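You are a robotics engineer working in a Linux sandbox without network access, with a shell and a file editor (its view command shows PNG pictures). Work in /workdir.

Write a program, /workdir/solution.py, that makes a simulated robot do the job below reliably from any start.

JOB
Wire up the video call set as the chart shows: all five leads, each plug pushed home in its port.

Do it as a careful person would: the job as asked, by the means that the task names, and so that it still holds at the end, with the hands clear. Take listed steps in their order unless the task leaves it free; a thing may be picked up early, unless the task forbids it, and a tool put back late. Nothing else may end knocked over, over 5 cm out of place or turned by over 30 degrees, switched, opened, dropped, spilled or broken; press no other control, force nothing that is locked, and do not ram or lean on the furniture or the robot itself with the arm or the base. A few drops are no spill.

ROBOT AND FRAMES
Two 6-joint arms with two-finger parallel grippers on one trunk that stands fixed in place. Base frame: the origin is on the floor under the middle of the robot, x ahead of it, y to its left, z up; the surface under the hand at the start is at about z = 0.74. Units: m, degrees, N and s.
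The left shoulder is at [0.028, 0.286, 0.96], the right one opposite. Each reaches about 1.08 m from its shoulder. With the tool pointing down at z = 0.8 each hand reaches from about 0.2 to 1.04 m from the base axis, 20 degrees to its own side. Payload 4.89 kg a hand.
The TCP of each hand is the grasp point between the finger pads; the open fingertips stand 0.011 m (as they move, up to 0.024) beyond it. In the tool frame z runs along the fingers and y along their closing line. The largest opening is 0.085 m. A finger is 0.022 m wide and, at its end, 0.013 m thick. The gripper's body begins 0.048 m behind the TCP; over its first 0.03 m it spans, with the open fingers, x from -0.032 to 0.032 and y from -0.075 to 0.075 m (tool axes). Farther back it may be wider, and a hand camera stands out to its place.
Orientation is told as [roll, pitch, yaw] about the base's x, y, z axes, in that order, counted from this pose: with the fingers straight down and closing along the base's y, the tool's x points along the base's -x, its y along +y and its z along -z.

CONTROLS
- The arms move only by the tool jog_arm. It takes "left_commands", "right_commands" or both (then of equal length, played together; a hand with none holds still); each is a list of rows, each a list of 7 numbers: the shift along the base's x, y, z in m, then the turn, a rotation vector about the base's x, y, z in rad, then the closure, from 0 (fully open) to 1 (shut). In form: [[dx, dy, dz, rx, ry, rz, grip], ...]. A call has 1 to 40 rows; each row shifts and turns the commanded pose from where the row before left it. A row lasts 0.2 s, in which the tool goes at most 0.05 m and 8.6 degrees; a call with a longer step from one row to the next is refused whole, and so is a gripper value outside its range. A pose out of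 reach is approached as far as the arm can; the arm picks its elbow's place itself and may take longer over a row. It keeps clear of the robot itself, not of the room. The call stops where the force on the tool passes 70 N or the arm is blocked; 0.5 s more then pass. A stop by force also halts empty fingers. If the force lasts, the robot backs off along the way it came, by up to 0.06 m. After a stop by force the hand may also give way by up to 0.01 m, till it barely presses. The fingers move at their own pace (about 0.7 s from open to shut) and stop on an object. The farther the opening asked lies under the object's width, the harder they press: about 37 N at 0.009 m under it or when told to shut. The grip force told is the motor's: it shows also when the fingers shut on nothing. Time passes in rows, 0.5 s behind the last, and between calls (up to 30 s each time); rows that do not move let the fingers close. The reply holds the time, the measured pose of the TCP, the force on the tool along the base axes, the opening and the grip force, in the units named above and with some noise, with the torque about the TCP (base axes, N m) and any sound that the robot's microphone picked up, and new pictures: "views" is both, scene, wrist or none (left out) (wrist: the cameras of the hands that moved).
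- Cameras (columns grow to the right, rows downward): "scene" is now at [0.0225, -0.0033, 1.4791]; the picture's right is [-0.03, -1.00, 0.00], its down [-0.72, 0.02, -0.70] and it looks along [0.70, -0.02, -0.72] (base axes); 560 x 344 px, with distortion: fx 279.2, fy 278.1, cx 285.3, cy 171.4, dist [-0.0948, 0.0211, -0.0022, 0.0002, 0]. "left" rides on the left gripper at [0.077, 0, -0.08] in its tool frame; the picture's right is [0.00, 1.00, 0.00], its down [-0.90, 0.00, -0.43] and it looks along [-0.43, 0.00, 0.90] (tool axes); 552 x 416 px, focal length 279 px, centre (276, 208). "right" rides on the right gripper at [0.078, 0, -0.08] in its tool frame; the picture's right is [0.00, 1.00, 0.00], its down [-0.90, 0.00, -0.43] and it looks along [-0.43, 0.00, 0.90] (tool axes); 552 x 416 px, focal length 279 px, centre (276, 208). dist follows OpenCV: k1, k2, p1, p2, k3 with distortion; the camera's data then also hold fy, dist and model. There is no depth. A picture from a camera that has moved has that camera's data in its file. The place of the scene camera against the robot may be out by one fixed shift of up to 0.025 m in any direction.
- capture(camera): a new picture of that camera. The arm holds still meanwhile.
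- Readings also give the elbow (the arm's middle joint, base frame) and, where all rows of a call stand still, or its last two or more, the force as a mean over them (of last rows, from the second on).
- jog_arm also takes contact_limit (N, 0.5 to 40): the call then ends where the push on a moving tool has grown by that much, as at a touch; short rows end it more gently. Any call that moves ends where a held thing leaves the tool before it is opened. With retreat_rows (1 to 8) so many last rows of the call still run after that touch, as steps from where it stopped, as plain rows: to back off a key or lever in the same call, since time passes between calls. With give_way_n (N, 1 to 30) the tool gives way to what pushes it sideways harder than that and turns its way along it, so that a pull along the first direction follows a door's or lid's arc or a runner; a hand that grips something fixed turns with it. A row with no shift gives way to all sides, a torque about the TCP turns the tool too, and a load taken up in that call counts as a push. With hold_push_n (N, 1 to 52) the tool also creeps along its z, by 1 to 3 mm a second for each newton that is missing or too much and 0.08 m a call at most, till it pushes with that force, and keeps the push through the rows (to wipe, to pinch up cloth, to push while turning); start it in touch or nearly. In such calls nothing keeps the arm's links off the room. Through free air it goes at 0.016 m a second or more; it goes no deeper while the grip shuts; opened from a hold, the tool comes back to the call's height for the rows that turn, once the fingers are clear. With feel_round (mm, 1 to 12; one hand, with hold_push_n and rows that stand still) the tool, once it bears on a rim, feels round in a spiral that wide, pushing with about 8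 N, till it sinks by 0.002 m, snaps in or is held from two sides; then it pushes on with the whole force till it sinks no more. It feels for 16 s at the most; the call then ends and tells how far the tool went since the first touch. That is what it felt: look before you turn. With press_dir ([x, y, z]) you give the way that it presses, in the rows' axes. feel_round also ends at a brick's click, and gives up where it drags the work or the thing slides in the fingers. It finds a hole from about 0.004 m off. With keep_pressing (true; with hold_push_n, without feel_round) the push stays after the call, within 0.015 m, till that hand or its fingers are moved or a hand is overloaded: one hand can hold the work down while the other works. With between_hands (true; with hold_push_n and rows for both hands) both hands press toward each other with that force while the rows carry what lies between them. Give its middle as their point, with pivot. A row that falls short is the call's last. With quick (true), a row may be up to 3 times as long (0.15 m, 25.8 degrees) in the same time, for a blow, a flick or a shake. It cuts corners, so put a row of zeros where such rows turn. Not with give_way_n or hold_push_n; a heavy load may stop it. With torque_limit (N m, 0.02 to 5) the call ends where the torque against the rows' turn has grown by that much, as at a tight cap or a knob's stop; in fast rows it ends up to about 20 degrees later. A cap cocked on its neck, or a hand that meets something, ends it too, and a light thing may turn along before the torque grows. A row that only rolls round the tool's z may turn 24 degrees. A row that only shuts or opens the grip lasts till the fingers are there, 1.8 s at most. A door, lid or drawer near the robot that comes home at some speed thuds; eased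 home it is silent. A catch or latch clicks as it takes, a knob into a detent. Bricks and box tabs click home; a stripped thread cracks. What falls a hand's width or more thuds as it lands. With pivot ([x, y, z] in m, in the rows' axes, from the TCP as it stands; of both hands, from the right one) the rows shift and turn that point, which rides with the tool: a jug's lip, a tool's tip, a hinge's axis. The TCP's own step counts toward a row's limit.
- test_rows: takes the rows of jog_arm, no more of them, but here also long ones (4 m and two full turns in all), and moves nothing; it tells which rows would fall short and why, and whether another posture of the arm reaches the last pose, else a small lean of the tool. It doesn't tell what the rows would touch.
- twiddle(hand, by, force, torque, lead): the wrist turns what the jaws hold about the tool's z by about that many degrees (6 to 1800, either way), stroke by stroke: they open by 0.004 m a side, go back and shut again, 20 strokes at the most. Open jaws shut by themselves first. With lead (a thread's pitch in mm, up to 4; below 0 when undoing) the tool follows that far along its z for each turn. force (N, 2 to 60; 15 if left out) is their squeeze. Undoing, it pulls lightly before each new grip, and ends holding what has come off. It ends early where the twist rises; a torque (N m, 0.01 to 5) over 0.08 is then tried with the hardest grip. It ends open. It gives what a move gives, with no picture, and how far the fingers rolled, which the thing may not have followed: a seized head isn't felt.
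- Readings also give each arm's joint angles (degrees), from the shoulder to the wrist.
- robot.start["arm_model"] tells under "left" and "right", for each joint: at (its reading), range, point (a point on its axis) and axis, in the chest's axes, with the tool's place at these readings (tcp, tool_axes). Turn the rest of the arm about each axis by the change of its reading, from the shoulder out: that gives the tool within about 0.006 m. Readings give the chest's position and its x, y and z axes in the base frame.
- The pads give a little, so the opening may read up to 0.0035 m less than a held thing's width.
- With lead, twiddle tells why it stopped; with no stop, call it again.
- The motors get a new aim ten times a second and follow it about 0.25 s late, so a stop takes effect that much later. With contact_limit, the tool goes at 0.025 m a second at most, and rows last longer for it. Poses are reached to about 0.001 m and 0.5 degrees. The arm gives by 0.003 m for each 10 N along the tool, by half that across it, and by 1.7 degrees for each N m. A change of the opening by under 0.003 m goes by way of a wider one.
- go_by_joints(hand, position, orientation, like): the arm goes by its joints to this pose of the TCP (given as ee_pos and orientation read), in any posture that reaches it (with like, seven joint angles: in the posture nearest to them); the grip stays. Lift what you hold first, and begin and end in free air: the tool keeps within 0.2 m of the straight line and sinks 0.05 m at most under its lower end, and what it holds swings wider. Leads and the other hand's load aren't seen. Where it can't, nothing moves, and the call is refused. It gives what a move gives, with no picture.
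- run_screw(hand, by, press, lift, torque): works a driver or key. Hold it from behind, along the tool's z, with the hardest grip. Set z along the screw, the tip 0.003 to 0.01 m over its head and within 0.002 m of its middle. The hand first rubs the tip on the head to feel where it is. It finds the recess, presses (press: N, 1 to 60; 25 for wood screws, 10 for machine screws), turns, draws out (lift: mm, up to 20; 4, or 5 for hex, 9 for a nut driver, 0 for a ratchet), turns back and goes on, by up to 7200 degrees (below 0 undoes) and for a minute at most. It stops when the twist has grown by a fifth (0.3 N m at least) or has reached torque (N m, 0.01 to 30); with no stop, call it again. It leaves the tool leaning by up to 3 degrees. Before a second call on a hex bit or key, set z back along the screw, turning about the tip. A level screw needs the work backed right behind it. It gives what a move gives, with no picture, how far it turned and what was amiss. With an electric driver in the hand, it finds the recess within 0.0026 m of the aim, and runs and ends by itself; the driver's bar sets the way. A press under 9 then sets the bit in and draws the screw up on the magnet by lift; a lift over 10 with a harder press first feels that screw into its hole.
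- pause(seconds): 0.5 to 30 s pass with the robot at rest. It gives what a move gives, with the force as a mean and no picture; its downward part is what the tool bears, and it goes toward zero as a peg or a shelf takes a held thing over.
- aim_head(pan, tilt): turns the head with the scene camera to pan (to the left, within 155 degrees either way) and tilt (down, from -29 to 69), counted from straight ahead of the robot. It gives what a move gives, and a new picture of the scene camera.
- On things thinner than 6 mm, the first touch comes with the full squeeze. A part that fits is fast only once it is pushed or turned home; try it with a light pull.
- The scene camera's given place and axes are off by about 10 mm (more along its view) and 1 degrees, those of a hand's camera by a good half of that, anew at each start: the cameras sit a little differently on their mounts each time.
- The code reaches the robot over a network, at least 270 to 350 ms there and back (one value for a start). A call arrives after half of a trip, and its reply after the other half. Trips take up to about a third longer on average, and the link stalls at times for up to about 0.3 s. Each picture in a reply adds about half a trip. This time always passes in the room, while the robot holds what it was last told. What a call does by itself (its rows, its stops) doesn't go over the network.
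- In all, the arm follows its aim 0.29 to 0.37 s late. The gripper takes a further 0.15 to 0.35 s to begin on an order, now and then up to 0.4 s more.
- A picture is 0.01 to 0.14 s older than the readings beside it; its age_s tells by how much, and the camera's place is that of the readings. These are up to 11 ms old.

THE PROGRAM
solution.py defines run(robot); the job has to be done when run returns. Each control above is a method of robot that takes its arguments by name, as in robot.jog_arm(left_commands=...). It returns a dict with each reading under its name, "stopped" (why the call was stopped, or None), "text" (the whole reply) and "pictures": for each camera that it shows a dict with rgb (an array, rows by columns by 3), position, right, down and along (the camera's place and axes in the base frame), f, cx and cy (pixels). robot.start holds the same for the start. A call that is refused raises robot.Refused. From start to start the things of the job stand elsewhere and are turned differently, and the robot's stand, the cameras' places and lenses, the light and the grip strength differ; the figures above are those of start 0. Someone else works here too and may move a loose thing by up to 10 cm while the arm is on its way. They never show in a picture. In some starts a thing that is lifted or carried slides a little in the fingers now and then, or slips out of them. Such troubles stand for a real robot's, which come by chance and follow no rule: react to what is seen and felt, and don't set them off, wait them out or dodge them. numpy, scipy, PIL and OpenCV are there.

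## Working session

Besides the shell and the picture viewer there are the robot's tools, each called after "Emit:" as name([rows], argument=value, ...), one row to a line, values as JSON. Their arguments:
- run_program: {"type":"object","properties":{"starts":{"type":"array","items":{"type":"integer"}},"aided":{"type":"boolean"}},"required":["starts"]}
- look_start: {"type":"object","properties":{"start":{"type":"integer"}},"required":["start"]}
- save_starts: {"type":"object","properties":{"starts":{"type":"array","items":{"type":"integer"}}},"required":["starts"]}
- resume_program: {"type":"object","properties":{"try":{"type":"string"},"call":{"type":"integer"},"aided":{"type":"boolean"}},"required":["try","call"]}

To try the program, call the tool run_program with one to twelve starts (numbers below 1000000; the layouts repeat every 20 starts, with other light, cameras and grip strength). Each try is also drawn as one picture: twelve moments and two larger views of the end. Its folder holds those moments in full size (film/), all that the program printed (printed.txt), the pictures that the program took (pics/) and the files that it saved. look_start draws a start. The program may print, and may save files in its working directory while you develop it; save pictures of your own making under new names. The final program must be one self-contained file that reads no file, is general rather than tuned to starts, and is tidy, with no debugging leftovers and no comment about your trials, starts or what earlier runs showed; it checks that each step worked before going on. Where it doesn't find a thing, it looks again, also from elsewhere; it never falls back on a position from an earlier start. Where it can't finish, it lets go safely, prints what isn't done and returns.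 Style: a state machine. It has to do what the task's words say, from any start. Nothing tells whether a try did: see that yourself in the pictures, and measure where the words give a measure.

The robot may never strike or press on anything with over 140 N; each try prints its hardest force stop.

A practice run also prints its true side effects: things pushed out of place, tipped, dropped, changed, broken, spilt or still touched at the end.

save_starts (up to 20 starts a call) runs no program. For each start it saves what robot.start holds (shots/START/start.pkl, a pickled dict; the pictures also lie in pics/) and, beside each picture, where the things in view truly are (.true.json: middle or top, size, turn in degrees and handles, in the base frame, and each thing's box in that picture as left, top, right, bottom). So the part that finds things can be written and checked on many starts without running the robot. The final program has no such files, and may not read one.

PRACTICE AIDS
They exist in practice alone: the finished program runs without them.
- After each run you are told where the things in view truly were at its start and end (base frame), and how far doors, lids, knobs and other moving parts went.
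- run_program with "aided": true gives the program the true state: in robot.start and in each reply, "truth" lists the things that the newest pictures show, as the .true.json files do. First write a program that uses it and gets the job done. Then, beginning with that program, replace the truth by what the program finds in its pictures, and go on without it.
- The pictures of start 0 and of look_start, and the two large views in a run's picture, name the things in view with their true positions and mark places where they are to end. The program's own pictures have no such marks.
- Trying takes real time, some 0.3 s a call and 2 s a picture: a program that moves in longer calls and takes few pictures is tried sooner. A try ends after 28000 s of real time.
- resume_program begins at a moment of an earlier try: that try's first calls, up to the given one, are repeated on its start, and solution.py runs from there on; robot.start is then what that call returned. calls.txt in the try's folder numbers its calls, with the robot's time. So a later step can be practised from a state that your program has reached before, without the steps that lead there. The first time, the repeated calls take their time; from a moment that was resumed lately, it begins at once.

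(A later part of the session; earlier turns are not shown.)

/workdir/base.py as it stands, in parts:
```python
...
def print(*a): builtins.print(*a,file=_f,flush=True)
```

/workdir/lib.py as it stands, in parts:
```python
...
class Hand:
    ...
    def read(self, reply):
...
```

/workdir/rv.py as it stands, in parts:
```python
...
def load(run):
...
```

View /workdir/all.png

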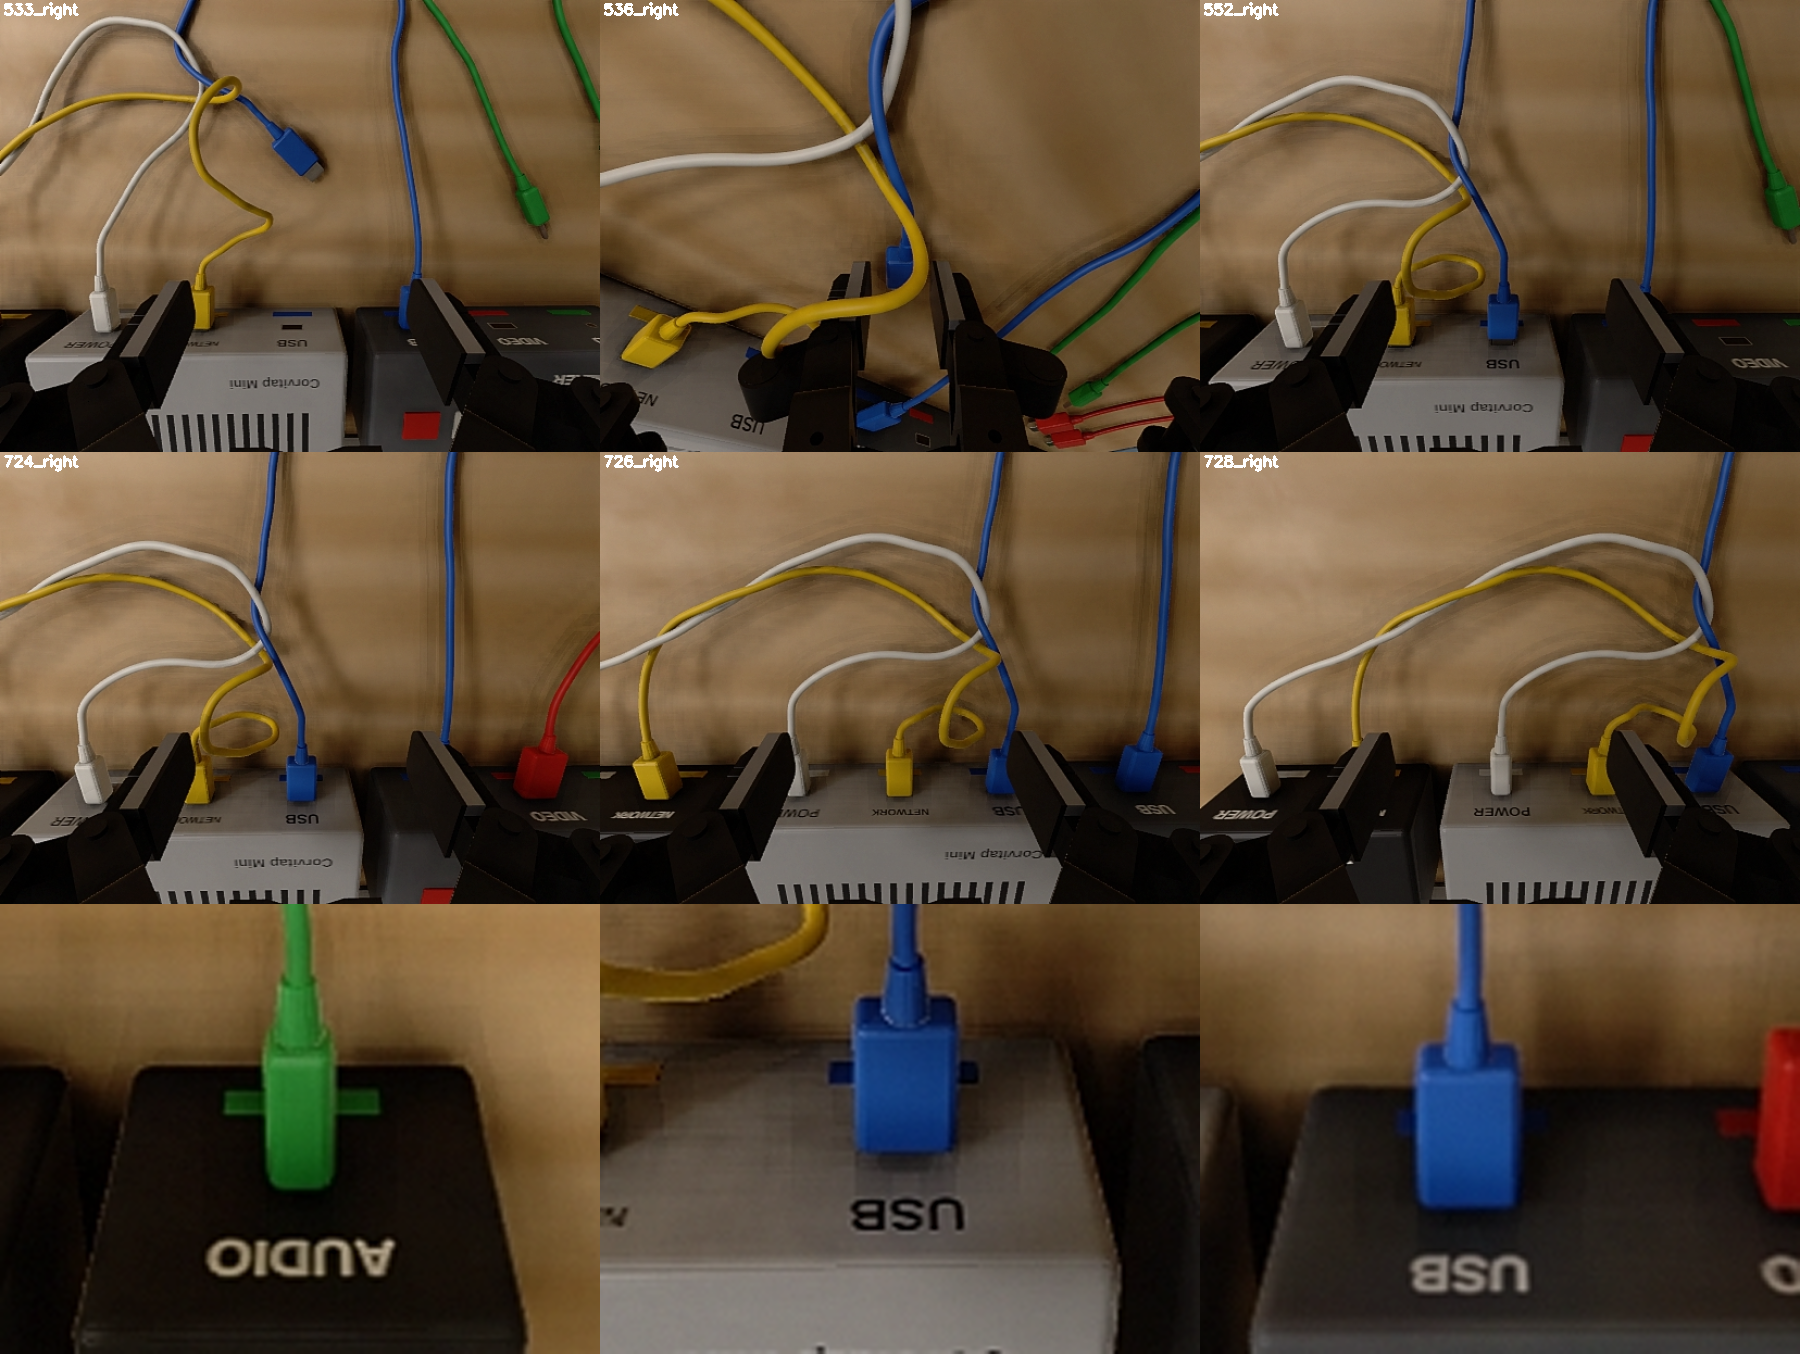

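```bash
cd /workdir && cat > rounds.py <<'EOF'
import sys, glob, json, re
for d in sys.argv[1:]:
    calls = [(int(a), float(b), c) for a, b, c in re.findall(r"(\d+) ([\d.]+) s (\w+)", open(d + "/calls.txt").read())]
    pics = sorted(glob.glob(d + "/pics/*.json"))[3:]
    caps = [i for i, c in enumerate(calls) if c[2] == "capture"]
    assert len(caps) == len(pics), (d, len(caps), len(pics))
    info = [(i, json.load(open(p))["position"], p.split("/")[-1][:3]) for i, p in zip(caps, pics)][10:]
    out = []; hovers = 0
    for k, (i, pos, name) in enumerate(info):
        nxt = info[k + 1][0] if k + 1 < len(info) else len(calls)
        n = nxt - i - 1
        longest = max([calls[j][1] - calls[j - 1][1] for j in range(i + 1, nxt)] + [0])
        if pos[2] < 0.875:
            hovers += 1
            out.append("%s:%d%s" % (name, n, "F" if longest > 8.5 else ""))
        elif n > 6:
            out.append("[%s z%.2f:%d%s]" % (name, pos[2], n, "F" if longest > 8.5 else ""))
    print(d.split("start")[1], hovers, " ".join(out))
EOF
python3 rounds.py runs/024_* runs/025_*
```

```text
100 10 040:9 064:9 089:11 120:11 144:9 164:9 184:9 204:9 224:9 244:11
101 11 040:9 064:9 086:9 110:9 138:9 162:9 185:9F 210:2 223:11 248:11F 268:9
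102 14 040:7 060:9 083:9 105:9 126:9 150:8 171:11 193:9 215:11 236:9 255:9 273:9 293:6 311:11
103 10 041:9F 065:9 086:9 108:9 129:9 150:9 171:9 190:9 208:9 228:9
104 10 040:9 064:9 096:9F 125:9 162:11 195:9 228:11 251:9 275:11 297:11
105 10 041:9 066:9 089:9 110:9 131:9F 151:9 174:11 199:11 220:9F 239:9
106 10 040:9F 064:9 087:9 109:9 131:9F 150:9 170:9 190:9 210:9 231:11
107 10 040:9 064:9 089:11 113:9 135:9 155:9 175:9F 195:11 216:10 239:11
108 13 040:9F 064:9 087:9 [106 z0.94:10] [125 z0.94:8] [141 z0.94:12] 165:9 187:15 [210 z0.91:8] 228:9 249:11 270:9 290:9F 308:7 324:9 342:9 363:11
109 13 041:9F 066:9 090:12 122:9 148:4 164:11 187:9 207:9 225:7 245:11F 266:9 284:9 302:9 [321 z0.91:11] [359 z0.91:13]
110 10 040:9 063:9 085:9 108:9 132:11 153:9 174:9 193:9 212:9F 232:9
111 10 041:9 065:9 090:11F 114:9F 136:9 155:9 174:9F 195:9 215:9 234:9
112 10 040:9 064:9 088:9 110:9 130:9 152:9 175:11 196:9 216:9 237:11
113 34 041:9 066:9 088:9 110:9 132:9 155:11 180:24F 219:2 233:2 247:2 261:2 275:2 289:2 302:2 316:2 330:2 344:2 357:2 371:2 385:2 398:2 410:10 432:2 446:2 459:2 473:2 486:2 500:13 525:2 536:14 [556 z0.91:8] 573:9 591:9 609:9 629:11 [657 z0.91:12] [693 z0.91:13]
114 13 039:9 063:6 085:11 108:9 129:9 150:10 171:7 188:9 208:9 228:9 248:9 267:10 287:9
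115 11 039:9 063:9 086:9 108:9 128:9 149:9F 169:9 188:11 209:12 [228 z0.91:8] 246:9 264:9
116 11 040:9 063:9 085:9 107:11 133:13F 158:9 179:10F 199:9 218:10 237:2 250:11
117 11 040:9 068:9 093:11F 117:9 139:9 159:9 179:9 197:9 219:12 242:9 261:9
118 10 039:9 063:9 085:9 107:9 129:9 149:9 172:11 193:9 213:9 234:11
119 11 039:9 063:9 086:9F 111:9 132:9 156:9 179:9 200:12 222:9 241:9 262:11
7131 10 040:9 064:9 089:11F 113:9 135:9 154:9 173:9F 194:9 214:9 233:9
7148 12 040:9F 064:9 087:9 [106 z0.95:10] [124 z0.95:10] [155 z0.94:10] [173 z0.94:11] [192 z0.95:10] [210 z0.94:12] 233:9 253:12 [271 z0.91:8] 289:9 310:11 331:9 350:9F 368:9 386:9 407:11
7229 10 041:9F 066:9 090:13 [111 z0.91:8] 131:9 152:9 173:9 192:9 211:9 230:9F 249:9
7304 12 040:9F 068:11 096:9 119:9 148:7 178:9 206:9 241:11 264:9 286:13 311:11 332:9
```

```bash
cd /workdir && cat build.sh && ./build.sh && cmp lib.py old/lib_final1.py && echo same && cat sum.py && grep -n "dbg.txt" -r runs/022_start53 -l | head -1; ls runs/022_start53
```

```text
#!/bin/sh
cd /workdir; cat src/*.py > lib.py; cat lib.py dbg.py > solution.py
same
# sum.py run[_startN] [-v]: one line per episode; plain successes are folded
import re,sys,glob
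verbose='-v' in sys.argv
for d in sorted(glob.glob(f'runs/{sys.argv[1]}*' if '_' not in sys.argv[1] else f'runs/{sys.argv[1]}'),key=lambda d:int(d.split('start')[1])):
    t=open(d+'/dbg.txt').read()
    t=re.sub(r' stops so far: \d+, the hardest at \d+ N','',t); t=re.sub(r'(?m)^     #\d+ \[[^\n]* w[\d.]+\n','',t)
    t=t.replace('the force on the tool changed by as much as was asked','LIM').replace('the held thing left the tool','LEFT').replace('stopped in row','r')
    t=re.sub(r' \((left|right) hand\):','',t); t=re.sub(r'(LIM|LEFT);.*','\\1',t)
    print('==',d[5:],re.search(r'survey \S+ -> \S+ ?(.*)',t)[1][:40])
    eps=re.split(r'(?m)^(?=inspect )',t); ok=[]
    def flush():
        if ok: print('  ok:',' '.join(ok)); ok.clear()
    for e in eps:
        L=e.strip().split('\n'); m=re.match(r'inspect #(\d+)-\d+ -> (\w+) port (\d) (\w) (.*)',L[0])
        gaps=re.findall(r'gap (\d) #\S+ (\S+)',e); extra=[]
        if m:
            states=[l.split()[0] for l in L if not l.startswith(' ')]
            ev=[l for l in L if l.startswith('     #')]
            if states[:6]==['inspect','approach','grasp','carry','insert','release'] and len(ev)<=2 and not verbose:
                ok.append(m[3]+('s' if 'clr 4.5' in m[5] else '')+('e' if 'entry' in m[5] and 'entry [0. 0.]' not in m[5] else '')+('b' if 'back' in m[5] else '')+('f' if 'first touch' in e else '')+('' if 'snap' in e else 'N'))
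                rest=L[[i for i,l in enumerate(L) if l.startswith('release')][0]+1:]
            else:
                flush(); print(f'  #{m[1]} p{m[3]}',m[5].replace('clr 1.0','')); rest=L[1:]
        else: rest=L[1:]
        out=[]
        for l in rest:
            mo=re.match(r'overview #(\d+)-(\d+) -> (\w+) seated (\d*)',l)
            if mo:
                if int(mo[2])-int(mo[1])>5: out.append(f'overview #{mo[1]}-{mo[2]} seated {mo[4]}')
            elif l.startswith('   gap'): pass
            elif l.startswith(('finish','release')) or re.match('approach .* GRASP',l): pass
            else: out.append(re.sub(r'(\d)\.\d(?=[^w]*\] F)','\\1',l.strip())[:120].replace(' -> OVERVIEW','').replace(' -> ','>'))
        if gaps:
            odd=[(a,b) for a,b in gaps if b=='None' or abs(float(b))>0.9]; out.append(f'{len(gaps)} gaps '+' '.join(f'{a}:{b}' for a,b in odd))
        if out: flush(); print('     ',' | '.join(out))
    flush()
runs/022_start53/solution.py
calls.txt
dbg.txt
film
film.png
log.pkl
pics
printed.txt
solution.py
views.pkl
```

Emit:
run_program(starts=[133,153,173,193,213,128,148,129,122,134,124,137])

```text
start 133: the program ran to its end; ended at 743 s after 330 calls; force stops 0; side effects: none; picture: runs/026_start133/film.png
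truly, at the start (base frame, m): green lead middle [0.612, 0.016, 0.742]; green plug middle [0.709, 0.109, 0.745], turned -59.0 degrees; green plug middle [0.74, 0.058, 0.745], turned -59.0 degrees; red lead middle [0.636, 0.214, 0.742]; red plug middle [0.769, 0.216, 0.745], turned -102.0 degrees; red plug middle [0.756, 0.158, 0.745], turned -102.0 degrees; blue lead middle [0.558, -0.109, 0.743]; blue plug middle [0.652, -0.014, 0.745], turned -57.0 degrees; blue plug middle [0.68, -0.061, 0.746], turned -56.0 degrees; yellow lead middle [0.661, -0.299, 0.742]; yellow plug middle [0.789, -0.34, 0.746], turned -120.0 degrees; yellow plug middle [0.759, -0.392, 0.746], turned -120.0 degrees; white lead middle [0.654, -0.122, 0.743]; white plug middle [0.773, -0.067, 0.746], turned -76.0 degrees; white plug middle [0.787, -0.125, 0.746], turned -78.0 degrees; power supply middle [0.62, 0.4, 0.781], turned 0.0 degrees
truly, at the end (base frame, m): green lead middle [0.678, 0.165, 0.754]; green plug middle [0.803, 0.092, 0.77], turned -90.0 degrees; red lead middle [0.681, 0.136, 0.754]; red plug middle [0.799, 0.176, 0.77], turned -90.0 degrees; red plug middle [0.799, 0.032, 0.769], turned -91.0 degrees; blue lead middle [0.684, -0.109, 0.757]; blue plug middle [0.8, -0.028, 0.77], turned -90.0 degrees; blue plug middle [0.8, -0.108, 0.771], turned -90.0 degrees; yellow lead middle [0.684, -0.221, 0.754]; yellow plug middle [0.802, -0.168, 0.77], turned -89.0 degrees; yellow plug middle [0.803, -0.308, 0.77], turned -90.0 degrees; white lead middle [0.688, -0.255, 0.757]; white plug middle [0.801, -0.228, 0.77], turned -90.0 degrees; white plug middle [0.801, -0.368, 0.77], turned -91.0 degrees; power supply middle [0.62, 0.4, 0.781], turned 0.0 degrees; blue drive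 middle [0.71, -0.54, 0.748], turned -94.0 degrees
All five leads are plugged in.

start 153: the program ran to its end; ended at 607 s after 259 calls; force stops 0; side effects: none; picture: runs/026_start153/film.png
truly, at the start (base frame, m): green lead middle [0.612, 0.016, 0.742]; green plug middle [0.709, 0.11, 0.745], turned -59.0 degrees; green plug middle [0.74, 0.058, 0.745], turned -59.0 degrees; red lead middle [0.636, 0.215, 0.742]; red plug middle [0.769, 0.217, 0.745], turned -102.0 degrees; red plug middle [0.756, 0.158, 0.745], turned -102.0 degrees; blue lead middle [0.558, -0.109, 0.743]; blue plug middle [0.652, -0.014, 0.745], turned -57.0 degrees; blue plug middle [0.68, -0.061, 0.746], turned -56.0 degrees; yellow lead middle [0.661, -0.299, 0.742]; yellow plug middle [0.789, -0.34, 0.746], turned -120.0 degrees; yellow plug middle [0.759, -0.391, 0.746], turned -120.0 degrees; white lead middle [0.654, -0.122, 0.743]; white plug middle [0.773, -0.067, 0.746], turned -76.0 degrees; white plug middle [0.787, -0.124, 0.746], turned -78.0 degrees; blue drive middle [0.71, -0.54, 0.748], turned -94.0 degrees
truly, at the end (base frame, m): green lead middle [0.677, 0.165, 0.754]; green plug middle [0.803, 0.258, 0.77], turned -90.0 degrees; green plug middle [0.803, 0.092, 0.77], turned -90.0 degrees; red lead middle [0.681, 0.136, 0.754]; red plug middle [0.799, 0.177, 0.77], turned -90.0 degrees; red plug middle [0.799, 0.032, 0.769], turned -91.0 degrees; blue lead middle [0.677, -0.092, 0.754]; blue plug middle [0.801, -0.028, 0.77], turned -90.0 degrees; blue plug middle [0.8, -0.108, 0.771], turned -90.0 degrees; yellow lead middle [0.676, -0.24, 0.752]; yellow plug middle [0.804, -0.167, 0.77], turned -90.0 degrees; yellow plug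 middle [0.804, -0.307, 0.77], turned -90.0 degrees; white lead middle [0.707, -0.237, 0.757]; white plug middle [0.801, -0.228, 0.77], turned -90.0 degrees; white plug middle [0.801, -0.368, 0.77], turned -90.0 degrees; power supply middle [0.62, 0.4, 0.781], turned 0.0 degrees
All five leads are plugged in.

start 173: the program ran to its end; ended at 805 s after 372 calls; force stops 1, the hardest at 70 N; side effects: none; picture: runs/026_start173/film.png
truly, at the start (base frame, m): green lead middle [0.612, 0.016, 0.742]; green plug middle [0.709, 0.11, 0.745], turned -59.0 degrees; green plug middle [0.74, 0.058, 0.745], turned -59.0 degrees; red lead middle [0.636, 0.215, 0.742]; red plug middle [0.769, 0.217, 0.745], turned -102.0 degrees; red plug middle [0.756, 0.158, 0.745], turned -102.0 degrees; blue lead middle [0.558, -0.109, 0.743]; blue plug middle [0.652, -0.014, 0.745], turned -57.0 degrees; blue plug middle [0.68, -0.061, 0.746], turned -56.0 degrees; yellow lead middle [0.661, -0.299, 0.742]; yellow plug middle [0.789, -0.34, 0.746], turned -120.0 degrees; yellow plug middle [0.759, -0.391, 0.746], turned -120.0 degrees; white lead middle [0.654, -0.122, 0.743]; white plug middle [0.773, -0.067, 0.746], turned -76.0 degrees; white plug middle [0.787, -0.124, 0.746], turned -78.0 degrees; power supply middle [0.62, 0.4, 0.781], turned 0.0 degrees
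truly, at the end (base frame, m): green lead middle [0.677, 0.164, 0.753]; green plug middle [0.803, 0.258, 0.77], turned -90.0 degrees; green plug middle [0.803, 0.092, 0.77], turned -90.0 degrees; red lead middle [0.681, 0.135, 0.754]; red plug middle [0.799, 0.176, 0.77], turned -90.0 degrees; red plug middle [0.799, 0.032, 0.769], turned -90.0 degrees; blue lead middle [0.683, -0.108, 0.758]; blue plug middle [0.8, -0.028, 0.77], turned -89.0 degrees; blue plug middle [0.8, -0.108, 0.771], turned -90.0 degrees; yellow lead middle [0.687, -0.218, 0.755]; yellow plug middle [0.804, -0.168, 0.77], turned -90.0 degrees; yellow plug middle [0.804, -0.308, 0.77], turned -90.0 degrees; white lead middle [0.689, -0.253, 0.759]; white plug middle [0.801, -0.228, 0.77], turned -90.0 degrees; white plug middle [0.801, -0.367, 0.77], turned -91.0 degrees; power supply middle [0.62, 0.4, 0.781], turned 0.0 degrees
All five leads are plugged in.

start 193: the program ran to its end; ended at 629 s after 286 calls; force stops 0; side effects: none; picture: runs/026_start193/film.png
truly, at the start (base frame, m): green lead middle [0.612, 0.016, 0.742]; green plug middle [0.709, 0.109, 0.745], turned -59.0 degrees; green plug middle [0.74, 0.058, 0.745], turned -59.0 degrees; red lead middle [0.636, 0.214, 0.742]; red plug middle [0.769, 0.216, 0.745], turned -102.0 degrees; red plug middle [0.756, 0.158, 0.745], turned -102.0 degrees; blue lead middle [0.558, -0.109, 0.743]; blue plug middle [0.652, -0.014, 0.745], turned -57.0 degrees; blue plug middle [0.68, -0.061, 0.746], turned -56.0 degrees; yellow lead middle [0.661, -0.299, 0.742]; yellow plug middle [0.789, -0.34, 0.746], turned -120.0 degrees; yellow plug middle [0.759, -0.392, 0.746], turned -120.0 degrees; white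 lead middle [0.654, -0.122, 0.743]; white plug middle [0.773, -0.067, 0.746], turned -76.0 degrees; white plug middle [0.787, -0.125, 0.746], turned -78.0 degrees; power supply middle [0.62, 0.4, 0.781], turned 0.0 degrees
truly, at the end (base frame, m): green lead middle [0.677, 0.164, 0.753]; green plug middle [0.803, 0.258, 0.77], turned -90.0 degrees; green plug middle [0.803, 0.092, 0.77], turned -90.0 degrees; red lead middle [0.681, 0.135, 0.754]; red plug middle [0.799, 0.176, 0.77], turned -90.0 degrees; red plug middle [0.799, 0.032, 0.769], turned -90.0 degrees; blue lead middle [0.677, -0.091, 0.753]; blue plug middle [0.8, -0.028, 0.77], turned -90.0 degrees; blue plug middle [0.8, -0.108, 0.77], turned -90.0 degrees; yellow lead middle [0.676, -0.237, 0.752]; yellow plug middle [0.803, -0.168, 0.77], turned -90.0 degrees; yellow plug middle [0.804, -0.308, 0.77], turned -90.0 degrees; white lead middle [0.709, -0.236, 0.757]; white plug middle [0.801, -0.228, 0.77], turned -90.0 degrees; white plug middle [0.801, -0.368, 0.77], turned -90.0 degrees; power supply middle [0.62, 0.4, 0.781], turned 0.0 degrees
All five leads are plugged in.

start 213: the program ran to its end; ended at 598 s after 258 calls; force stops 0; side effects: none; picture: runs/026_start213/film.png
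truly, at the start (base frame, m): green lead middle [0.612, 0.016, 0.742]; green plug middle [0.709, 0.11, 0.745], turned -59.0 degrees; green plug middle [0.74, 0.058, 0.745], turned -59.0 degrees; red lead middle [0.636, 0.215, 0.742]; red plug middle [0.769, 0.217, 0.745], turned -102.0 degrees; red plug middle [0.756, 0.158, 0.745], turned -102.0 degrees; blue lead middle [0.558, -0.109, 0.743]; blue plug middle [0.652, -0.014, 0.745], turned -57.0 degrees; blue plug middle [0.68, -0.061, 0.746], turned -56.0 degrees; yellow lead middle [0.661, -0.299, 0.742]; yellow plug middle [0.789, -0.34, 0.746], turned -120.0 degrees; yellow plug middle [0.759, -0.391, 0.746], turned -120.0 degrees; white lead middle [0.654, -0.122, 0.743]; white plug middle [0.773, -0.067, 0.746], turned -76.0 degrees; white plug middle [0.787, -0.124, 0.746], turned -78.0 degrees; power supply middle [0.62, 0.4, 0.781], turned 0.0 degrees
truly, at the end (base frame, m): green lead middle [0.677, 0.165, 0.753]; green plug middle [0.803, 0.258, 0.77], turned -90.0 degrees; green plug middle [0.803, 0.092, 0.77], turned -90.0 degrees; red lead middle [0.681, 0.137, 0.754]; red plug middle [0.799, 0.176, 0.77], turned -90.0 degrees; red plug middle [0.799, 0.033, 0.769], turned -92.0 degrees; blue lead middle [0.677, -0.093, 0.754]; blue plug middle [0.801, -0.028, 0.77], turned -90.0 degrees; blue plug middle [0.8, -0.108, 0.771], turned -89.0 degrees; yellow lead middle [0.676, -0.237, 0.752]; yellow plug middle [0.804, -0.167, 0.77], turned -90.0 degrees; yellow plug middle [0.804, -0.307, 0.77], turned -90.0 degrees; white lead middle [0.706, -0.238, 0.757]; white plug middle [0.801, -0.228, 0.77], turned -90.0 degrees; white plug middle [0.801, -0.367, 0.77], turned -91.0 degrees; power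 supply middle [0.62, 0.4, 0.781], turned 0.0 degrees
All five leads are plugged in.

start 128: the program ran to its end; ended at 663 s after 288 calls; force stops 0; side effects: none; picture: runs/026_start128/film.png
truly, at the start (base frame, m): green lead middle [0.563, -0.01, 0.743]; green plug middle [0.667, 0.078, 0.745], turned -63.0 degrees; green plug middle [0.693, 0.022, 0.745], turned -62.0 degrees; red lead middle [0.623, 0.117, 0.742]; red plug middle [0.722, 0.204, 0.745], turned -62.0 degrees; red plug middle [0.75, 0.152, 0.745], turned -62.0 degrees; blue lead middle [0.585, -0.081, 0.743]; blue plug middle [0.714, -0.05, 0.745], turned -87.0 degrees; blue plug middle [0.715, -0.107, 0.745], turned -90.0 degrees; yellow lead middle [0.655, -0.439, 0.742]; yellow plug middle [0.751, -0.344, 0.746], turned -58.0 degrees; yellow plug middle [0.783, -0.395, 0.746], turned -58.0 degrees; white lead middle [0.635, -0.213, 0.742]; white plug middle [0.764, -0.183, 0.746], turned -90.0 degrees; white plug middle [0.764, -0.243, 0.746], turned -90.0 degrees; power supply middle [0.62, 0.4, 0.781], turned 0.0 degrees
truly, at the end (base frame, m): green lead middle [0.692, 0.132, 0.756]; green plug middle [0.803, 0.258, 0.77], turned -89.0 degrees; green plug middle [0.803, 0.092, 0.77], turned -90.0 degrees; red lead middle [0.674, 0.102, 0.752]; red plug middle [0.799, 0.176, 0.769], turned -90.0 degrees; red plug middle [0.799, 0.032, 0.77], turned -90.0 degrees; blue lead middle [0.686, -0.029, 0.755]; blue plug middle [0.8, -0.028, 0.771], turned -91.0 degrees; blue plug middle [0.8, -0.107, 0.77], turned -91.0 degrees; yellow lead middle [0.68, -0.262, 0.752]; yellow plug middle [0.804, -0.168, 0.77], turned -90.0 degrees; yellow plug middle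 [0.804, -0.308, 0.77], turned -90.0 degrees; white lead middle [0.675, -0.288, 0.754]; white plug middle [0.801, -0.228, 0.77], turned -90.0 degrees; white plug middle [0.801, -0.368, 0.77], turned -90.0 degrees; power supply middle [0.62, 0.4, 0.781], turned 0.0 degrees
All five leads are plugged in.

start 148: the program ran to its end; ended at 766 s after 335 calls; force stops 0; side effects: none; picture: runs/026_start148/film.png
truly, at the start (base frame, m): green lead middle [0.563, -0.01, 0.743]; green plug middle [0.667, 0.078, 0.745], turned -63.0 degrees; green plug middle [0.693, 0.022, 0.745], turned -62.0 degrees; red lead middle [0.623, 0.117, 0.742]; red plug middle [0.722, 0.204, 0.745], turned -62.0 degrees; red plug middle [0.75, 0.152, 0.745], turned -62.0 degrees; blue lead middle [0.585, -0.081, 0.743]; blue plug middle [0.714, -0.05, 0.745], turned -87.0 degrees; blue plug middle [0.715, -0.107, 0.745], turned -90.0 degrees; yellow lead middle [0.655, -0.439, 0.742]; yellow plug middle [0.751, -0.344, 0.746], turned -58.0 degrees; yellow plug middle [0.783, -0.395, 0.746], turned -58.0 degrees; white lead middle [0.635, -0.213, 0.742]; white plug middle [0.764, -0.183, 0.746], turned -90.0 degrees; white plug middle [0.764, -0.243, 0.746], turned -90.0 degrees; blue drive middle [0.71, -0.54, 0.748], turned -94.0 degrees
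truly, at the end (base frame, m): green lead middle [0.688, 0.138, 0.755]; green plug middle [0.803, 0.258, 0.77], turned -89.0 degrees; green plug middle [0.803, 0.092, 0.77], turned -90.0 degrees; red lead middle [0.674, 0.106, 0.754]; red plug middle [0.799, 0.176, 0.77], turned -90.0 degrees; red plug middle [0.799, 0.032, 0.77], turned -90.0 degrees; blue lead middle [0.693, -0.02, 0.755]; blue plug middle [0.8, -0.028, 0.771], turned -90.0 degrees; blue plug middle [0.8, -0.107, 0.77], turned -91.0 degrees; yellow lead middle [0.68, -0.262, 0.752]; yellow plug middle [0.803, -0.168, 0.77], turned -90.0 degrees; yellow plug middle [0.804, -0.308, 0.77], turned -90.0 degrees; white lead middle [0.675, -0.288, 0.754]; white plug middle [0.801, -0.228, 0.77], turned -90.0 degrees; white plug middle [0.801, -0.368, 0.77], turned -90.0 degrees; power supply middle [0.62, 0.4, 0.781], turned 0.0 degrees
All five leads are plugged in.

start 129: the program ran to its end; ended at 543 s after 245 calls; force stops 0; side effects: none; picture: runs/026_start129/film.png
truly, at the start (base frame, m): green lead middle [0.641, 0.12, 0.742]; green plug middle [0.74, 0.213, 0.745], turned -59.0 degrees; green plug middle [0.769, 0.161, 0.745], turned -60.0 degrees; red lead middle [0.523, 0.271, 0.742]; red plug middle [0.654, 0.29, 0.745], turned -95.0 degrees; red plug middle [0.649, 0.23, 0.745], turned -95.0 degrees; blue lead middle [0.542, 0.041, 0.743]; blue plug middle [0.67, 0.052, 0.745], turned -97.0 degrees; blue plug middle [0.672, 0.006, 0.745], turned -94.0 degrees; yellow lead middle [0.51, -0.201, 0.742]; yellow plug middle [0.629, -0.139, 0.746], turned -75.0 degrees; yellow plug middle [0.645, -0.197, 0.746], turned -75.0 degrees; white lead middle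 [0.648, -0.059, 0.742]; white plug middle [0.778, -0.032, 0.746], turned -91.0 degrees; white plug middle [0.776, -0.092, 0.746], turned -91.0 degrees; power supply middle [0.62, 0.45, 0.781], turned 0.0 degrees
truly, at the end (base frame, m): green lead middle [0.687, 0.189, 0.754]; green plug middle [0.803, 0.308, 0.77], turned -90.0 degrees; green plug middle [0.803, 0.142, 0.77], turned -90.0 degrees; red lead middle [0.674, 0.156, 0.754]; red plug middle [0.799, 0.226, 0.77], turned -90.0 degrees; red plug middle [0.799, 0.082, 0.77], turned -90.0 degrees; blue lead middle [0.673, -0.023, 0.754]; blue plug middle [0.8, 0.022, 0.77], turned -90.0 degrees; blue plug middle [0.8, -0.058, 0.77], turned -90.0 degrees; yellow lead middle [0.675, -0.192, 0.754]; yellow plug middle [0.804, -0.118, 0.77], turned -90.0 degrees; yellow plug middle [0.804, -0.258, 0.77], turned -90.0 degrees; white lead middle [0.675, -0.245, 0.753]; white plug middle [0.801, -0.178, 0.77], turned -90.0 degrees; white plug middle [0.801, -0.318, 0.77], turned -90.0 degrees; power supply middle [0.62, 0.45, 0.781], turned 0.0 degrees
All five leads are plugged in.

start 122: the program ran to its end; ended at 511 s after 229 calls; force stops 0; side effects: none; picture: runs/026_start122/film.png
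truly, at the start (base frame, m): green lead middle [0.495, 0.186, 0.742]; green plug middle [0.622, 0.235, 0.745], turned -85.0 degrees; green plug middle [0.627, 0.175, 0.745], turned -85.0 degrees; red lead middle [0.369, 0.253, 0.742]; red plug middle [0.496, 0.291, 0.745], turned -86.0 degrees; red plug middle [0.5, 0.231, 0.745], turned -86.0 degrees; blue lead middle [0.455, -0.021, 0.742]; blue plug middle [0.574, 0.049, 0.745], turned -72.0 degrees; blue plug middle [0.582, -0.011, 0.745], turned -70.0 degrees; yellow lead middle [0.492, -0.169, 0.742]; yellow plug middle [0.631, -0.173, 0.746], turned -117.0 degrees; yellow plug middle [0.604, -0.227, 0.746], turned -117.0 degrees; white lead middle [0.414, -0.1, 0.743]; white plug middle [0.538, -0.068, 0.746], turned -89.0 degrees; white plug middle [0.549, -0.125, 0.746], turned -92.0 degrees; power supply middle [0.47, 0.5, 0.781], turned 0.0 degrees
truly, at the end (base frame, m): green lead middle [0.536, 0.241, 0.754]; green plug middle [0.653, 0.358, 0.77], turned -90.0 degrees; green plug middle [0.653, 0.192, 0.77], turned -90.0 degrees; red lead middle [0.524, 0.208, 0.754]; red plug middle [0.649, 0.276, 0.77], turned -90.0 degrees; red plug middle [0.649, 0.132, 0.77], turned -90.0 degrees; blue lead middle [0.523, 0.037, 0.754]; blue plug middle [0.651, 0.072, 0.77], turned -90.0 degrees; blue plug middle [0.65, -0.008, 0.77], turned -90.0 degrees; yellow lead middle [0.532, -0.169, 0.753]; yellow plug middle [0.654, -0.068, 0.77], turned -90.0 degrees; yellow plug middle [0.653, -0.208, 0.77], turned -90.0 degrees; white lead middle [0.525, -0.194, 0.754]; white plug middle [0.651, -0.128, 0.77], turned -90.0 degrees; white plug middle [0.651, -0.268, 0.77], turned -90.0 degrees; power supply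 middle [0.47, 0.5, 0.781], turned 0.0 degrees
All five leads are plugged in.

start 134: the program ran to its end; ended at 572 s after 244 calls; force stops 0; side effects: none; picture: runs/026_start134/film.png
truly, at the start (base frame, m): green lead middle [0.48, 0.177, 0.743]; green plug middle [0.614, 0.176, 0.745], turned -101.0 degrees; green plug middle [0.602, 0.118, 0.745], turned -105.0 degrees; red lead middle [0.489, 0.279, 0.743]; red plug middle [0.595, 0.358, 0.745], turned -66.0 degrees; red plug middle [0.619, 0.303, 0.745], turned -66.0 degrees; blue lead middle [0.449, 0.023, 0.742]; blue plug middle [0.574, 0.066, 0.745], turned -84.0 degrees; blue plug middle [0.58, 0.006, 0.745], turned -84.0 degrees; yellow lead middle [0.521, -0.186, 0.743]; yellow plug middle [0.647, -0.18, 0.747], turned -100.0 degrees; yellow plug middle [0.652, -0.24, 0.746], turned -100.0 degrees; white lead middle [0.533, -0.131, 0.743]; white plug middle [0.636, -0.041, 0.746], turned -57.0 degrees; white plug middle [0.659, -0.1, 0.746], turned -60.0 degrees; processor middle [0.765, 0.495, 0.761], turned -90.0 degrees
truly, at the end (base frame, m): green lead middle [0.576, 0.277, 0.754]; green plug middle [0.703, 0.192, 0.77], turned -90.0 degrees; red lead middle [0.574, 0.203, 0.753]; red plug middle [0.699, 0.276, 0.77], turned -90.0 degrees; red plug middle [0.699, 0.132, 0.77], turned -90.0 degrees; blue lead middle [0.573, 0.027, 0.754]; blue plug middle [0.701, 0.072, 0.77], turned -90.0 degrees; blue plug middle [0.7, -0.008, 0.77], turned -90.0 degrees; yellow lead middle [0.583, -0.152, 0.754]; yellow plug middle [0.703, -0.068, 0.77], turned -90.0 degrees; yellow plug middle [0.703, -0.208, 0.769], turned -90.0 degrees; white lead middle [0.604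, -0.145, 0.755]; white plug middle [0.701, -0.128, 0.77], turned -90.0 degrees; white plug middle [0.701, -0.268, 0.77], turned -90.0 degrees; power supply middle [0.52, 0.5, 0.781], turned 0.0 degrees; blue drive middle [0.61, -0.44, 0.748], turned -94.0 degrees
All five leads are plugged in.

start 124: the program ran to its end; ended at 707 s after 331 calls; force stops 0; side effects: none; picture: runs/026_start124/film.png
truly, at the start (base frame, m): green lead middle [0.597, 0.093, 0.742]; green plug middle [0.689, 0.055, 0.745], turned -89.0 degrees; green plug middle [0.691, -0.005, 0.745], turned -89.0 degrees; red lead middle [0.53, 0.268, 0.742]; red plug middle [0.662, 0.286, 0.745], turned -96.0 degrees; red plug middle [0.656, 0.226, 0.745], turned -96.0 degrees; blue lead middle [0.478, 0.036, 0.742]; blue plug middle [0.61, 0.054, 0.745], turned -95.0 degrees; blue plug middle [0.604, -0.006, 0.745], turned -95.0 degrees; yellow lead middle [0.455, -0.297, 0.742]; yellow plug middle [0.555, -0.207, 0.746], turned -61.0 degrees; yellow plug middle [0.585, -0.259, 0.746], turned -61.0 degrees; white lead middle [0.591, -0.168, 0.742]; white plug middle [0.707, -0.153, 0.746], turned -75.0 degrees; white plug middle [0.723, -0.211, 0.746], turned -75.0 degrees; orange drive middle [0.51, -0.49, 0.748], turned -87.0 degrees
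truly, at the end (base frame, m): green lead middle [0.641, 0.257, 0.755]; green plug middle [0.753, 0.142, 0.77], turned -90.0 degrees; red lead middle [0.624, 0.155, 0.752]; red plug middle [0.749, 0.226, 0.77], turned -90.0 degrees; red plug middle [0.749, 0.082, 0.77], turned -90.0 degrees; blue lead middle [0.623, -0.021, 0.754]; blue plug middle [0.75, 0.022, 0.77], turned -90.0 degrees; blue plug middle [0.75, -0.058, 0.77], turned -90.0 degrees; yellow lead middle [0.626, -0.178, 0.752]; yellow plug middle [0.753, -0.118, 0.77], turned -90.0 degrees; yellow plug middle [0.754, -0.258, 0.77], turned -90.0 degrees; white lead middle [0.654, -0.192, 0.754]; white plug middle [0.75, -0.178, 0.769], turned -90.0 degrees; white plug middle [0.751, -0.318, 0.77], turned -91.0 degrees; power supply middle [0.57, 0.45, 0.781], turned 0.0 degrees; blue drive middle [0.66, -0.49, 0.748], turned -94.0 degrees
truly, parts that move: green mailer left inner wall turns from 90 (shut) to 0 (open) degrees: 0 at the start, 0 to 0 on the way, 0 at the end
All five leads are plugged in.

start 137: the program ran to its end; ended at 595 s after 254 calls; force stops 0; side effects: none; picture: runs/026_start137/film.png
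truly, at the start (base frame, m): green lead middle [0.538, 0.208, 0.744]; green plug middle [0.665, 0.245, 0.745], turned -85.0 degrees; green plug middle [0.669, 0.185, 0.745], turned -86.0 degrees; red lead middle [0.411, 0.244, 0.742]; red plug middle [0.543, 0.238, 0.745], turned -106.0 degrees; red plug middle [0.527, 0.18, 0.745], turned -106.0 degrees; blue lead middle [0.513, 0.108, 0.742]; blue plug middle [0.645, 0.103, 0.745], turned -105.0 degrees; blue plug middle [0.629, 0.045, 0.745], turned -105.0 degrees; yellow lead middle [0.525, -0.219, 0.742]; yellow plug middle [0.65, -0.167, 0.746], turned -80.0 degrees; yellow plug middle [0.66, -0.226, 0.746], turned -80.0 degrees; white lead middle [0.453, 0.0, 0.742]; white plug middle [0.584, -0.017, 0.746], turned -110.0 degrees; white plug middle [0.563, -0.073, 0.746], turned -110.0 degrees; power supply middle [0.52, 0.5, 0.781], turned 0.0 degrees
truly, at the end (base frame, m): green lead middle [0.577, 0.279, 0.754]; green plug middle [0.703, 0.358, 0.77], turned -90.0 degrees; green plug middle [0.703, 0.192, 0.77], turned -90.0 degrees; red lead middle [0.574, 0.2, 0.753]; red plug middle [0.7, 0.276, 0.77], turned -90.0 degrees; red plug middle [0.699, 0.132, 0.77], turned -90.0 degrees; blue lead middle [0.572, 0.029, 0.755]; blue plug middle [0.7, 0.072, 0.77], turned -90.0 degrees; blue plug middle [0.7, -0.008, 0.77], turned -90.0 degrees; yellow lead middle [0.576, -0.148, 0.753]; yellow plug middle [0.704, -0.068, 0.77], turned -90.0 degrees; yellow plug middle [0.704, -0.208, 0.77], turned -90.0 degrees; white lead middle [0.578, -0.175, 0.754]; white plug middle [0.701, -0.128, 0.77], turned -90.0 degrees; white plug middle [0.701, -0.268, 0.77], turned -90.0 degrees; power supply middle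 [0.52, 0.5, 0.781], turned 0.0 degrees
All five leads are plugged in.
```

```bash
cd /workdir && cp lib.py solution.py; python3 sum.py 026_start173 | cut -c1-700; echo; for s in 133 153 193 213 124 128 148 129 137 134; do python3 sum.py 026_start$s | cut -c1-330; done
```

```text
== 026_start173 [814.9 -67.7 739.5 0.2] (cpu 11.1)
  #27 p9 w[-28 -55] y12 q1.05 try 1 SET_DOWN tilt 0 yaw 12 shift -6  
      grasp #33-34>SET_DOWN w12.0 g31 | set_down #35-40
  ok: 6 8 9 7 4se
  #138 p5 b[-106 -115] y38 q1.05 try 1 CARRY tilt 8 yaw 38 shift -2 clr 4.5 entry [-8. 20.] 
      #149 [-104 -125 31] F [-2.3 0.5 3.5] w17.3 r 1 the force on the tool passed its limit at 70 N (the reading | grasp #148-151>CARRY w17.3 g31 | carry #152-154>INSERT w17.3 g31 | #155 [-27 -40 55] F [0.2 0.2 -0.7] w17.3 r 10 LIM | #157 [-14 -46 57] F [-1.7 -1.2 0.4] w3.4 the right tool went since the first touch: [0.0129, -0.0052, 0.0015] r 3 it san | insert #155-172>SET_DOWN at [-34.5 -0.4 -0.4] | #174 [-112 -88 90] F [3.1 -0.3 -2.4] w3.1 r 9 LIM | #175 [-114 -88 32. ] F [0.4 -0.3 -1.3] w3.1 r 13 LIM | set_down #173-179
  ok: 5
      reseat #202-204>INSERT | #205 [-22 -39 43] F [-1.6 -0.5 -0.4] w16.9 heard: snap r 5 LIM | insert #205-205>RELEASE at [1.2 0.3 -0.6] | 1 gaps 5:1.1
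  ok: 3 1 0
  #265 p2 g[-52 119] y-20 q1.05 try 1 CARRY tilt 15 yaw -20 shift -2 clr 4.5 entry [8. 16.] 
      grasp #273-276>CARRY w11.3 g30 | carry #277-279>INSERT w11.0 g31 | #280 [-22 159. 54] F [-0.3 -0.5 -1.9] w11.0 heard: snap r 15 LIM | insert #280-280>RELEASE at [0.3 -0.9 -0.9] | final_check #287-299>RESEAT | reseat #300-302>INSERT | #303 [-24 99 44] F [-1.9 0.6 0.4] w20.0 r 5 LIM | insert #303-306>RELEASE at [-0.9 -0.1 0.6] | final_check #314-333>RESEAT | reseat #334-336>INSERT | #337 [-22. -99 43] F [-1.2 -1.3 0.8] w14.7 r 6 LIM | insert #337-341>RELEASE at [0.2 -0.1 -0.8] | final_check #349-370>FINISH | 21 gaps 3:1.5 6:2.0

== 026_start133 [814.4 -67.7 739.3 0. ] (cpu 10.6)
  #27 p9 w[-28 -56] y13 q1.05 try 1 SET_DOWN tilt 0 yaw 13 shift -6  
      grasp #33-34>SET_DOWN w11.8 g29 | set_down #35-40
  ok: 6 8 9
  #98 p7 w[-41 0] y26 q1.05 try 1 CARRY tilt 15 yaw 27 shift -2  
      approach #101-104
  ok: 7se 4se
  #153 p5 b[-107 -125] y35 q1.05 try 1 CARRY tilt 8 yaw 35 shift -2 clr 4.5 entry [-8. 20.] 
      grasp #161-164>CARRY w16.8 g29 | carry #165-167>INSERT w16.8 g29 | #168 [-18 -40 54] F [-4.3 -1.5 0.3] w3.1 r 13 LIM | insert #168-181>SET_DOWN at [-34. -0.3 -0.4] | #183 [-113 -97 88] F [2.6 0.6 -2.4] w3.1 r 10 LIM | #184 [-113 -96 34] F [-0.1 -0.9 0.2] w3.1 r 13 LIM | set_down #182-188
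  ok: 5
      reseat #221-223>INSERT | #224 [-24. -40 42] F [-2.2 -0.7 0.5] w16.9 heard: snap r 6 LIM | insert #224-224>RELEASE at [-0.3 0. -1.1] | 1 gaps 5:3.2
  ok: 3 1 0 2se
      final_check #307-328>FINISH | 10 gaps 
== 026_start153 [814.5 -67.2 739.8 0. ] (cpu 13.1)
  #27 p9 w[-27 -58] y12 q1.05 try 1 SET_DOWN tilt 0 yaw 12 shift -6  
      grasp #33-34>SET_DOWN w12.0 g37 | set_down #35-40
  ok: 6 8 9 7 4se 5se 3 1 0 2se
      final_check #236-257>FINISH | 10 gaps 3:1.1
== 026_start193 [813.8 -68. 739.7 -0. ] (cpu 13.8)
  #27 p9 w[-28 -57] y12 q1.05 try 1 SET_DOWN tilt 0 yaw 12 shift -6  
      grasp #33-34>SET_DOWN w12.0 g22 | set_down #35-40
  ok: 6 8 9 7 4se 5se 3 1 0 2se
      final_check #234-246>RESEAT | reseat #247-249>INSERT | #250 [-24 100 44] F [-1. -2.9 2. ] w20.0 r 5 LIM | insert #250-255>RELEASE at [-0.6 0.5 0.3] | final_check #263-284>FINISH | 14 gaps 3:1.6
== 026_start213 [813.7 -67.7 739.6 0.1] (cpu 13.0)
  #27 p9 w[-27 -58] y12 q1.05 try 1 SET_DOWN tilt 0 yaw 12 shift -6  
      grasp #35-36>SET_DOWN w11.8 g32 | set_down #37-42
  ok: 6 8 9 7 4se 5se 3 1 0 2se
      final_check #235-256>FINISH | 10 gaps 
== 026_start124 [764.5 -17.8 739.6 0. ] (cpu 10.8)
  ok: 9
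  #44 p7 w[-56 -137] y34 q1.05 try 1 CARRY tilt 15 yaw 34 shift -2  
      grasp #50-51>CARRY w12.2 g43 | carry #52-54>INSERT w12.2 g43 | #55 [-26 -159 48. ] F [0.3 -0.1 -0.2] w12.2 r 11 LIM | insert #55-58>RELEASE at [-3.8 0.4 -3.6] | reseat #67-69>INSERT | #70 [-27 -160 44] F [5.8 0.4 0.4] w12.2 r 6 LIM | insert #70-72>RELEASE at [-4.2 0. 0.1] | reseat #82-84>INSERT | #85 [-23 -159 44] F [-1.2 
  ok: 3
      overview #114-123 seated 379
  ok: 1
      overview #137-146 seated 1379
  ok: 0
      overview #160-170 seated 01379
  ok: 2
      overview #185-194 seated 012379
  #195 p5 b[-160 11] y-5 q1.05 try 1 CARRY tilt 15 yaw -4 shift -2  
      grasp #201-202>CARRY w16.7 g43 | carry #203-205>INSERT w16.7 g43 | #206 [-28 -39. 53] F [-0.2 0.5 1.1] w0.0 r 7 LEFT | insert #206-207>SET_DOWN at [-34.5 1.8 1. ] | set_down #208-209 | overview #210-219 seated 012379
  ok: 5
      overview #234-244 seated 0123579
  ok: 4
      overview #259-268 seated 01234579
  ok: 6se 8
      final_check #308-329>FINISH | 10 gaps 
== 026_start128 [814.5 -68.1 740. 0. ] (cpu 11.1)
  ok: 0 2 5
  #80 p4 b[-29 81] y-49 q1.05 try 1 SET_DOWN tilt 28 yaw -49 shift -12  
      grasp #86-87>SET_DOWN w17.2 g26 | set_down #88-93
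  ok: 4
      reseat #123-125>INSERT | #126 [-22 40 43] F [-0.3 1.2 0.7] w16.5 heard: snap r 7 LIM | insert #126-126>RELEASE at [0.1 0.6 -0.2] | 1 gaps 4:4.8
  ok: 3 1se
  #173 p7 w[-50 -115] y-0 q1.05 try 1 SET_DOWN tilt 0 yaw -0 shift -0  
      grasp #179-180>SET_DOWN w11.8 g26 | set_down #181-186
  ok: 6 8 9 7se
      final_check #265-286>FINISH | 10 gaps 1:1.0
== 026_start148 [815.1 -67.8 740.1 0.2] (cpu 11.3)
  ok: 0 2 5f
  #82 p4 b[-29 80] y-50 q1.02 try 1 SET_DOWN tilt 28 yaw -50 shift -12  
      grasp #88-89>SET_DOWN w17.0 g44 | set_down #90-95
  #100 p4 b[-90 56] y-40 q1.03 try 1 CARRY tilt 15 yaw -40 shift -2  
      grasp #106-107>CARRY w16.8 g45 | carry #108-110>INSERT w17.1 g45 | #111 [-30. 40 53] F [0.9 -0.4 1.4] w17.1 r 7 LIM | #113 [-22. 40 59. ] F [-0.5 -1.7 -1.1] w17.1 the left tool went since the first touch: [0.0055, 0.0004, 0.004] r 3 it sa | insert #111-121>SET_DOWN at [-32.6 -0.8 0.4] | set_down #122-127
  ok: 4
      reseat #155-157>INSERT | #158 [-23 39 44] F [-0.4 -1.2 0.5] w17.0 heard: snap r 5 LIM | insert #158-158>RELEASE at [0.2 -0.5 -0.1] | 1 gaps 4:1.8
  ok: 3 1s
  #205 p7 w[-52 -115] y0 q1.05 try 1 SET_DOWN tilt 0 yaw 0 shift -0  
      grasp #211-212>SET_DOWN w12.2 g45 | set_down #213-218
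  ok: 6 8 9
  #275 p7 w[-94 -59] y36 q1.05 try 1 CARRY tilt 15 yaw 36 shift -2  
      grasp #281-282>CARRY w12.2 g44 | carry #283-283>SET_DOWN w0.0 g36 | set_down #284-285
  ok: 7se
      final_check #312-333>FINISH | 10 gaps 
== 026_start129 [814. -18.5 740.1 0.1] (cpu 10.4)
  ok: 9 7 8se
      reseat #88-90>INSERT | #91 [-22 -240 43] F [-0.8 2.7 0.3] w15.2 heard: snap r 7 LIM | insert #91-91>RELEASE at [0. -0.4 -0.2] | 1 gaps 8:4.3
  ok: 6 5 4 0 2 3 1
      final_check #222-243>FINISH | 10 gaps 
== 026_start137 [715.7 32.4 741.2 0.2] (cpu 10.2)
  ok: 9 7 5f 4 0 2f
  #139 p3 r[-179 179] y-5 q0.86 try 1 SET_DOWN tilt 0 yaw -5 shift -29  entry [-4. -16.] 
      grasp #147-150>SET_DOWN w6.7 g26 | set_down #151-156
  ok: 3 1 6 8
      final_check #231-252>FINISH | 10 gaps 
== 026_start134 [714.9 31.9 740.9 0.1] (cpu 12.7)
  #27 p8 y[-64 -272] y-10 q1.03 try 1 SET_DOWN tilt 0 yaw -10 shift 0  
      grasp #32-33>SET_DOWN w15.0 g39 | set_down #34-39
  ok: 3 1 0 2 9 7 5 4 6 8
      final_check #221-242>FINISH | 10 gaps 1:-1.0 8:1.0
```

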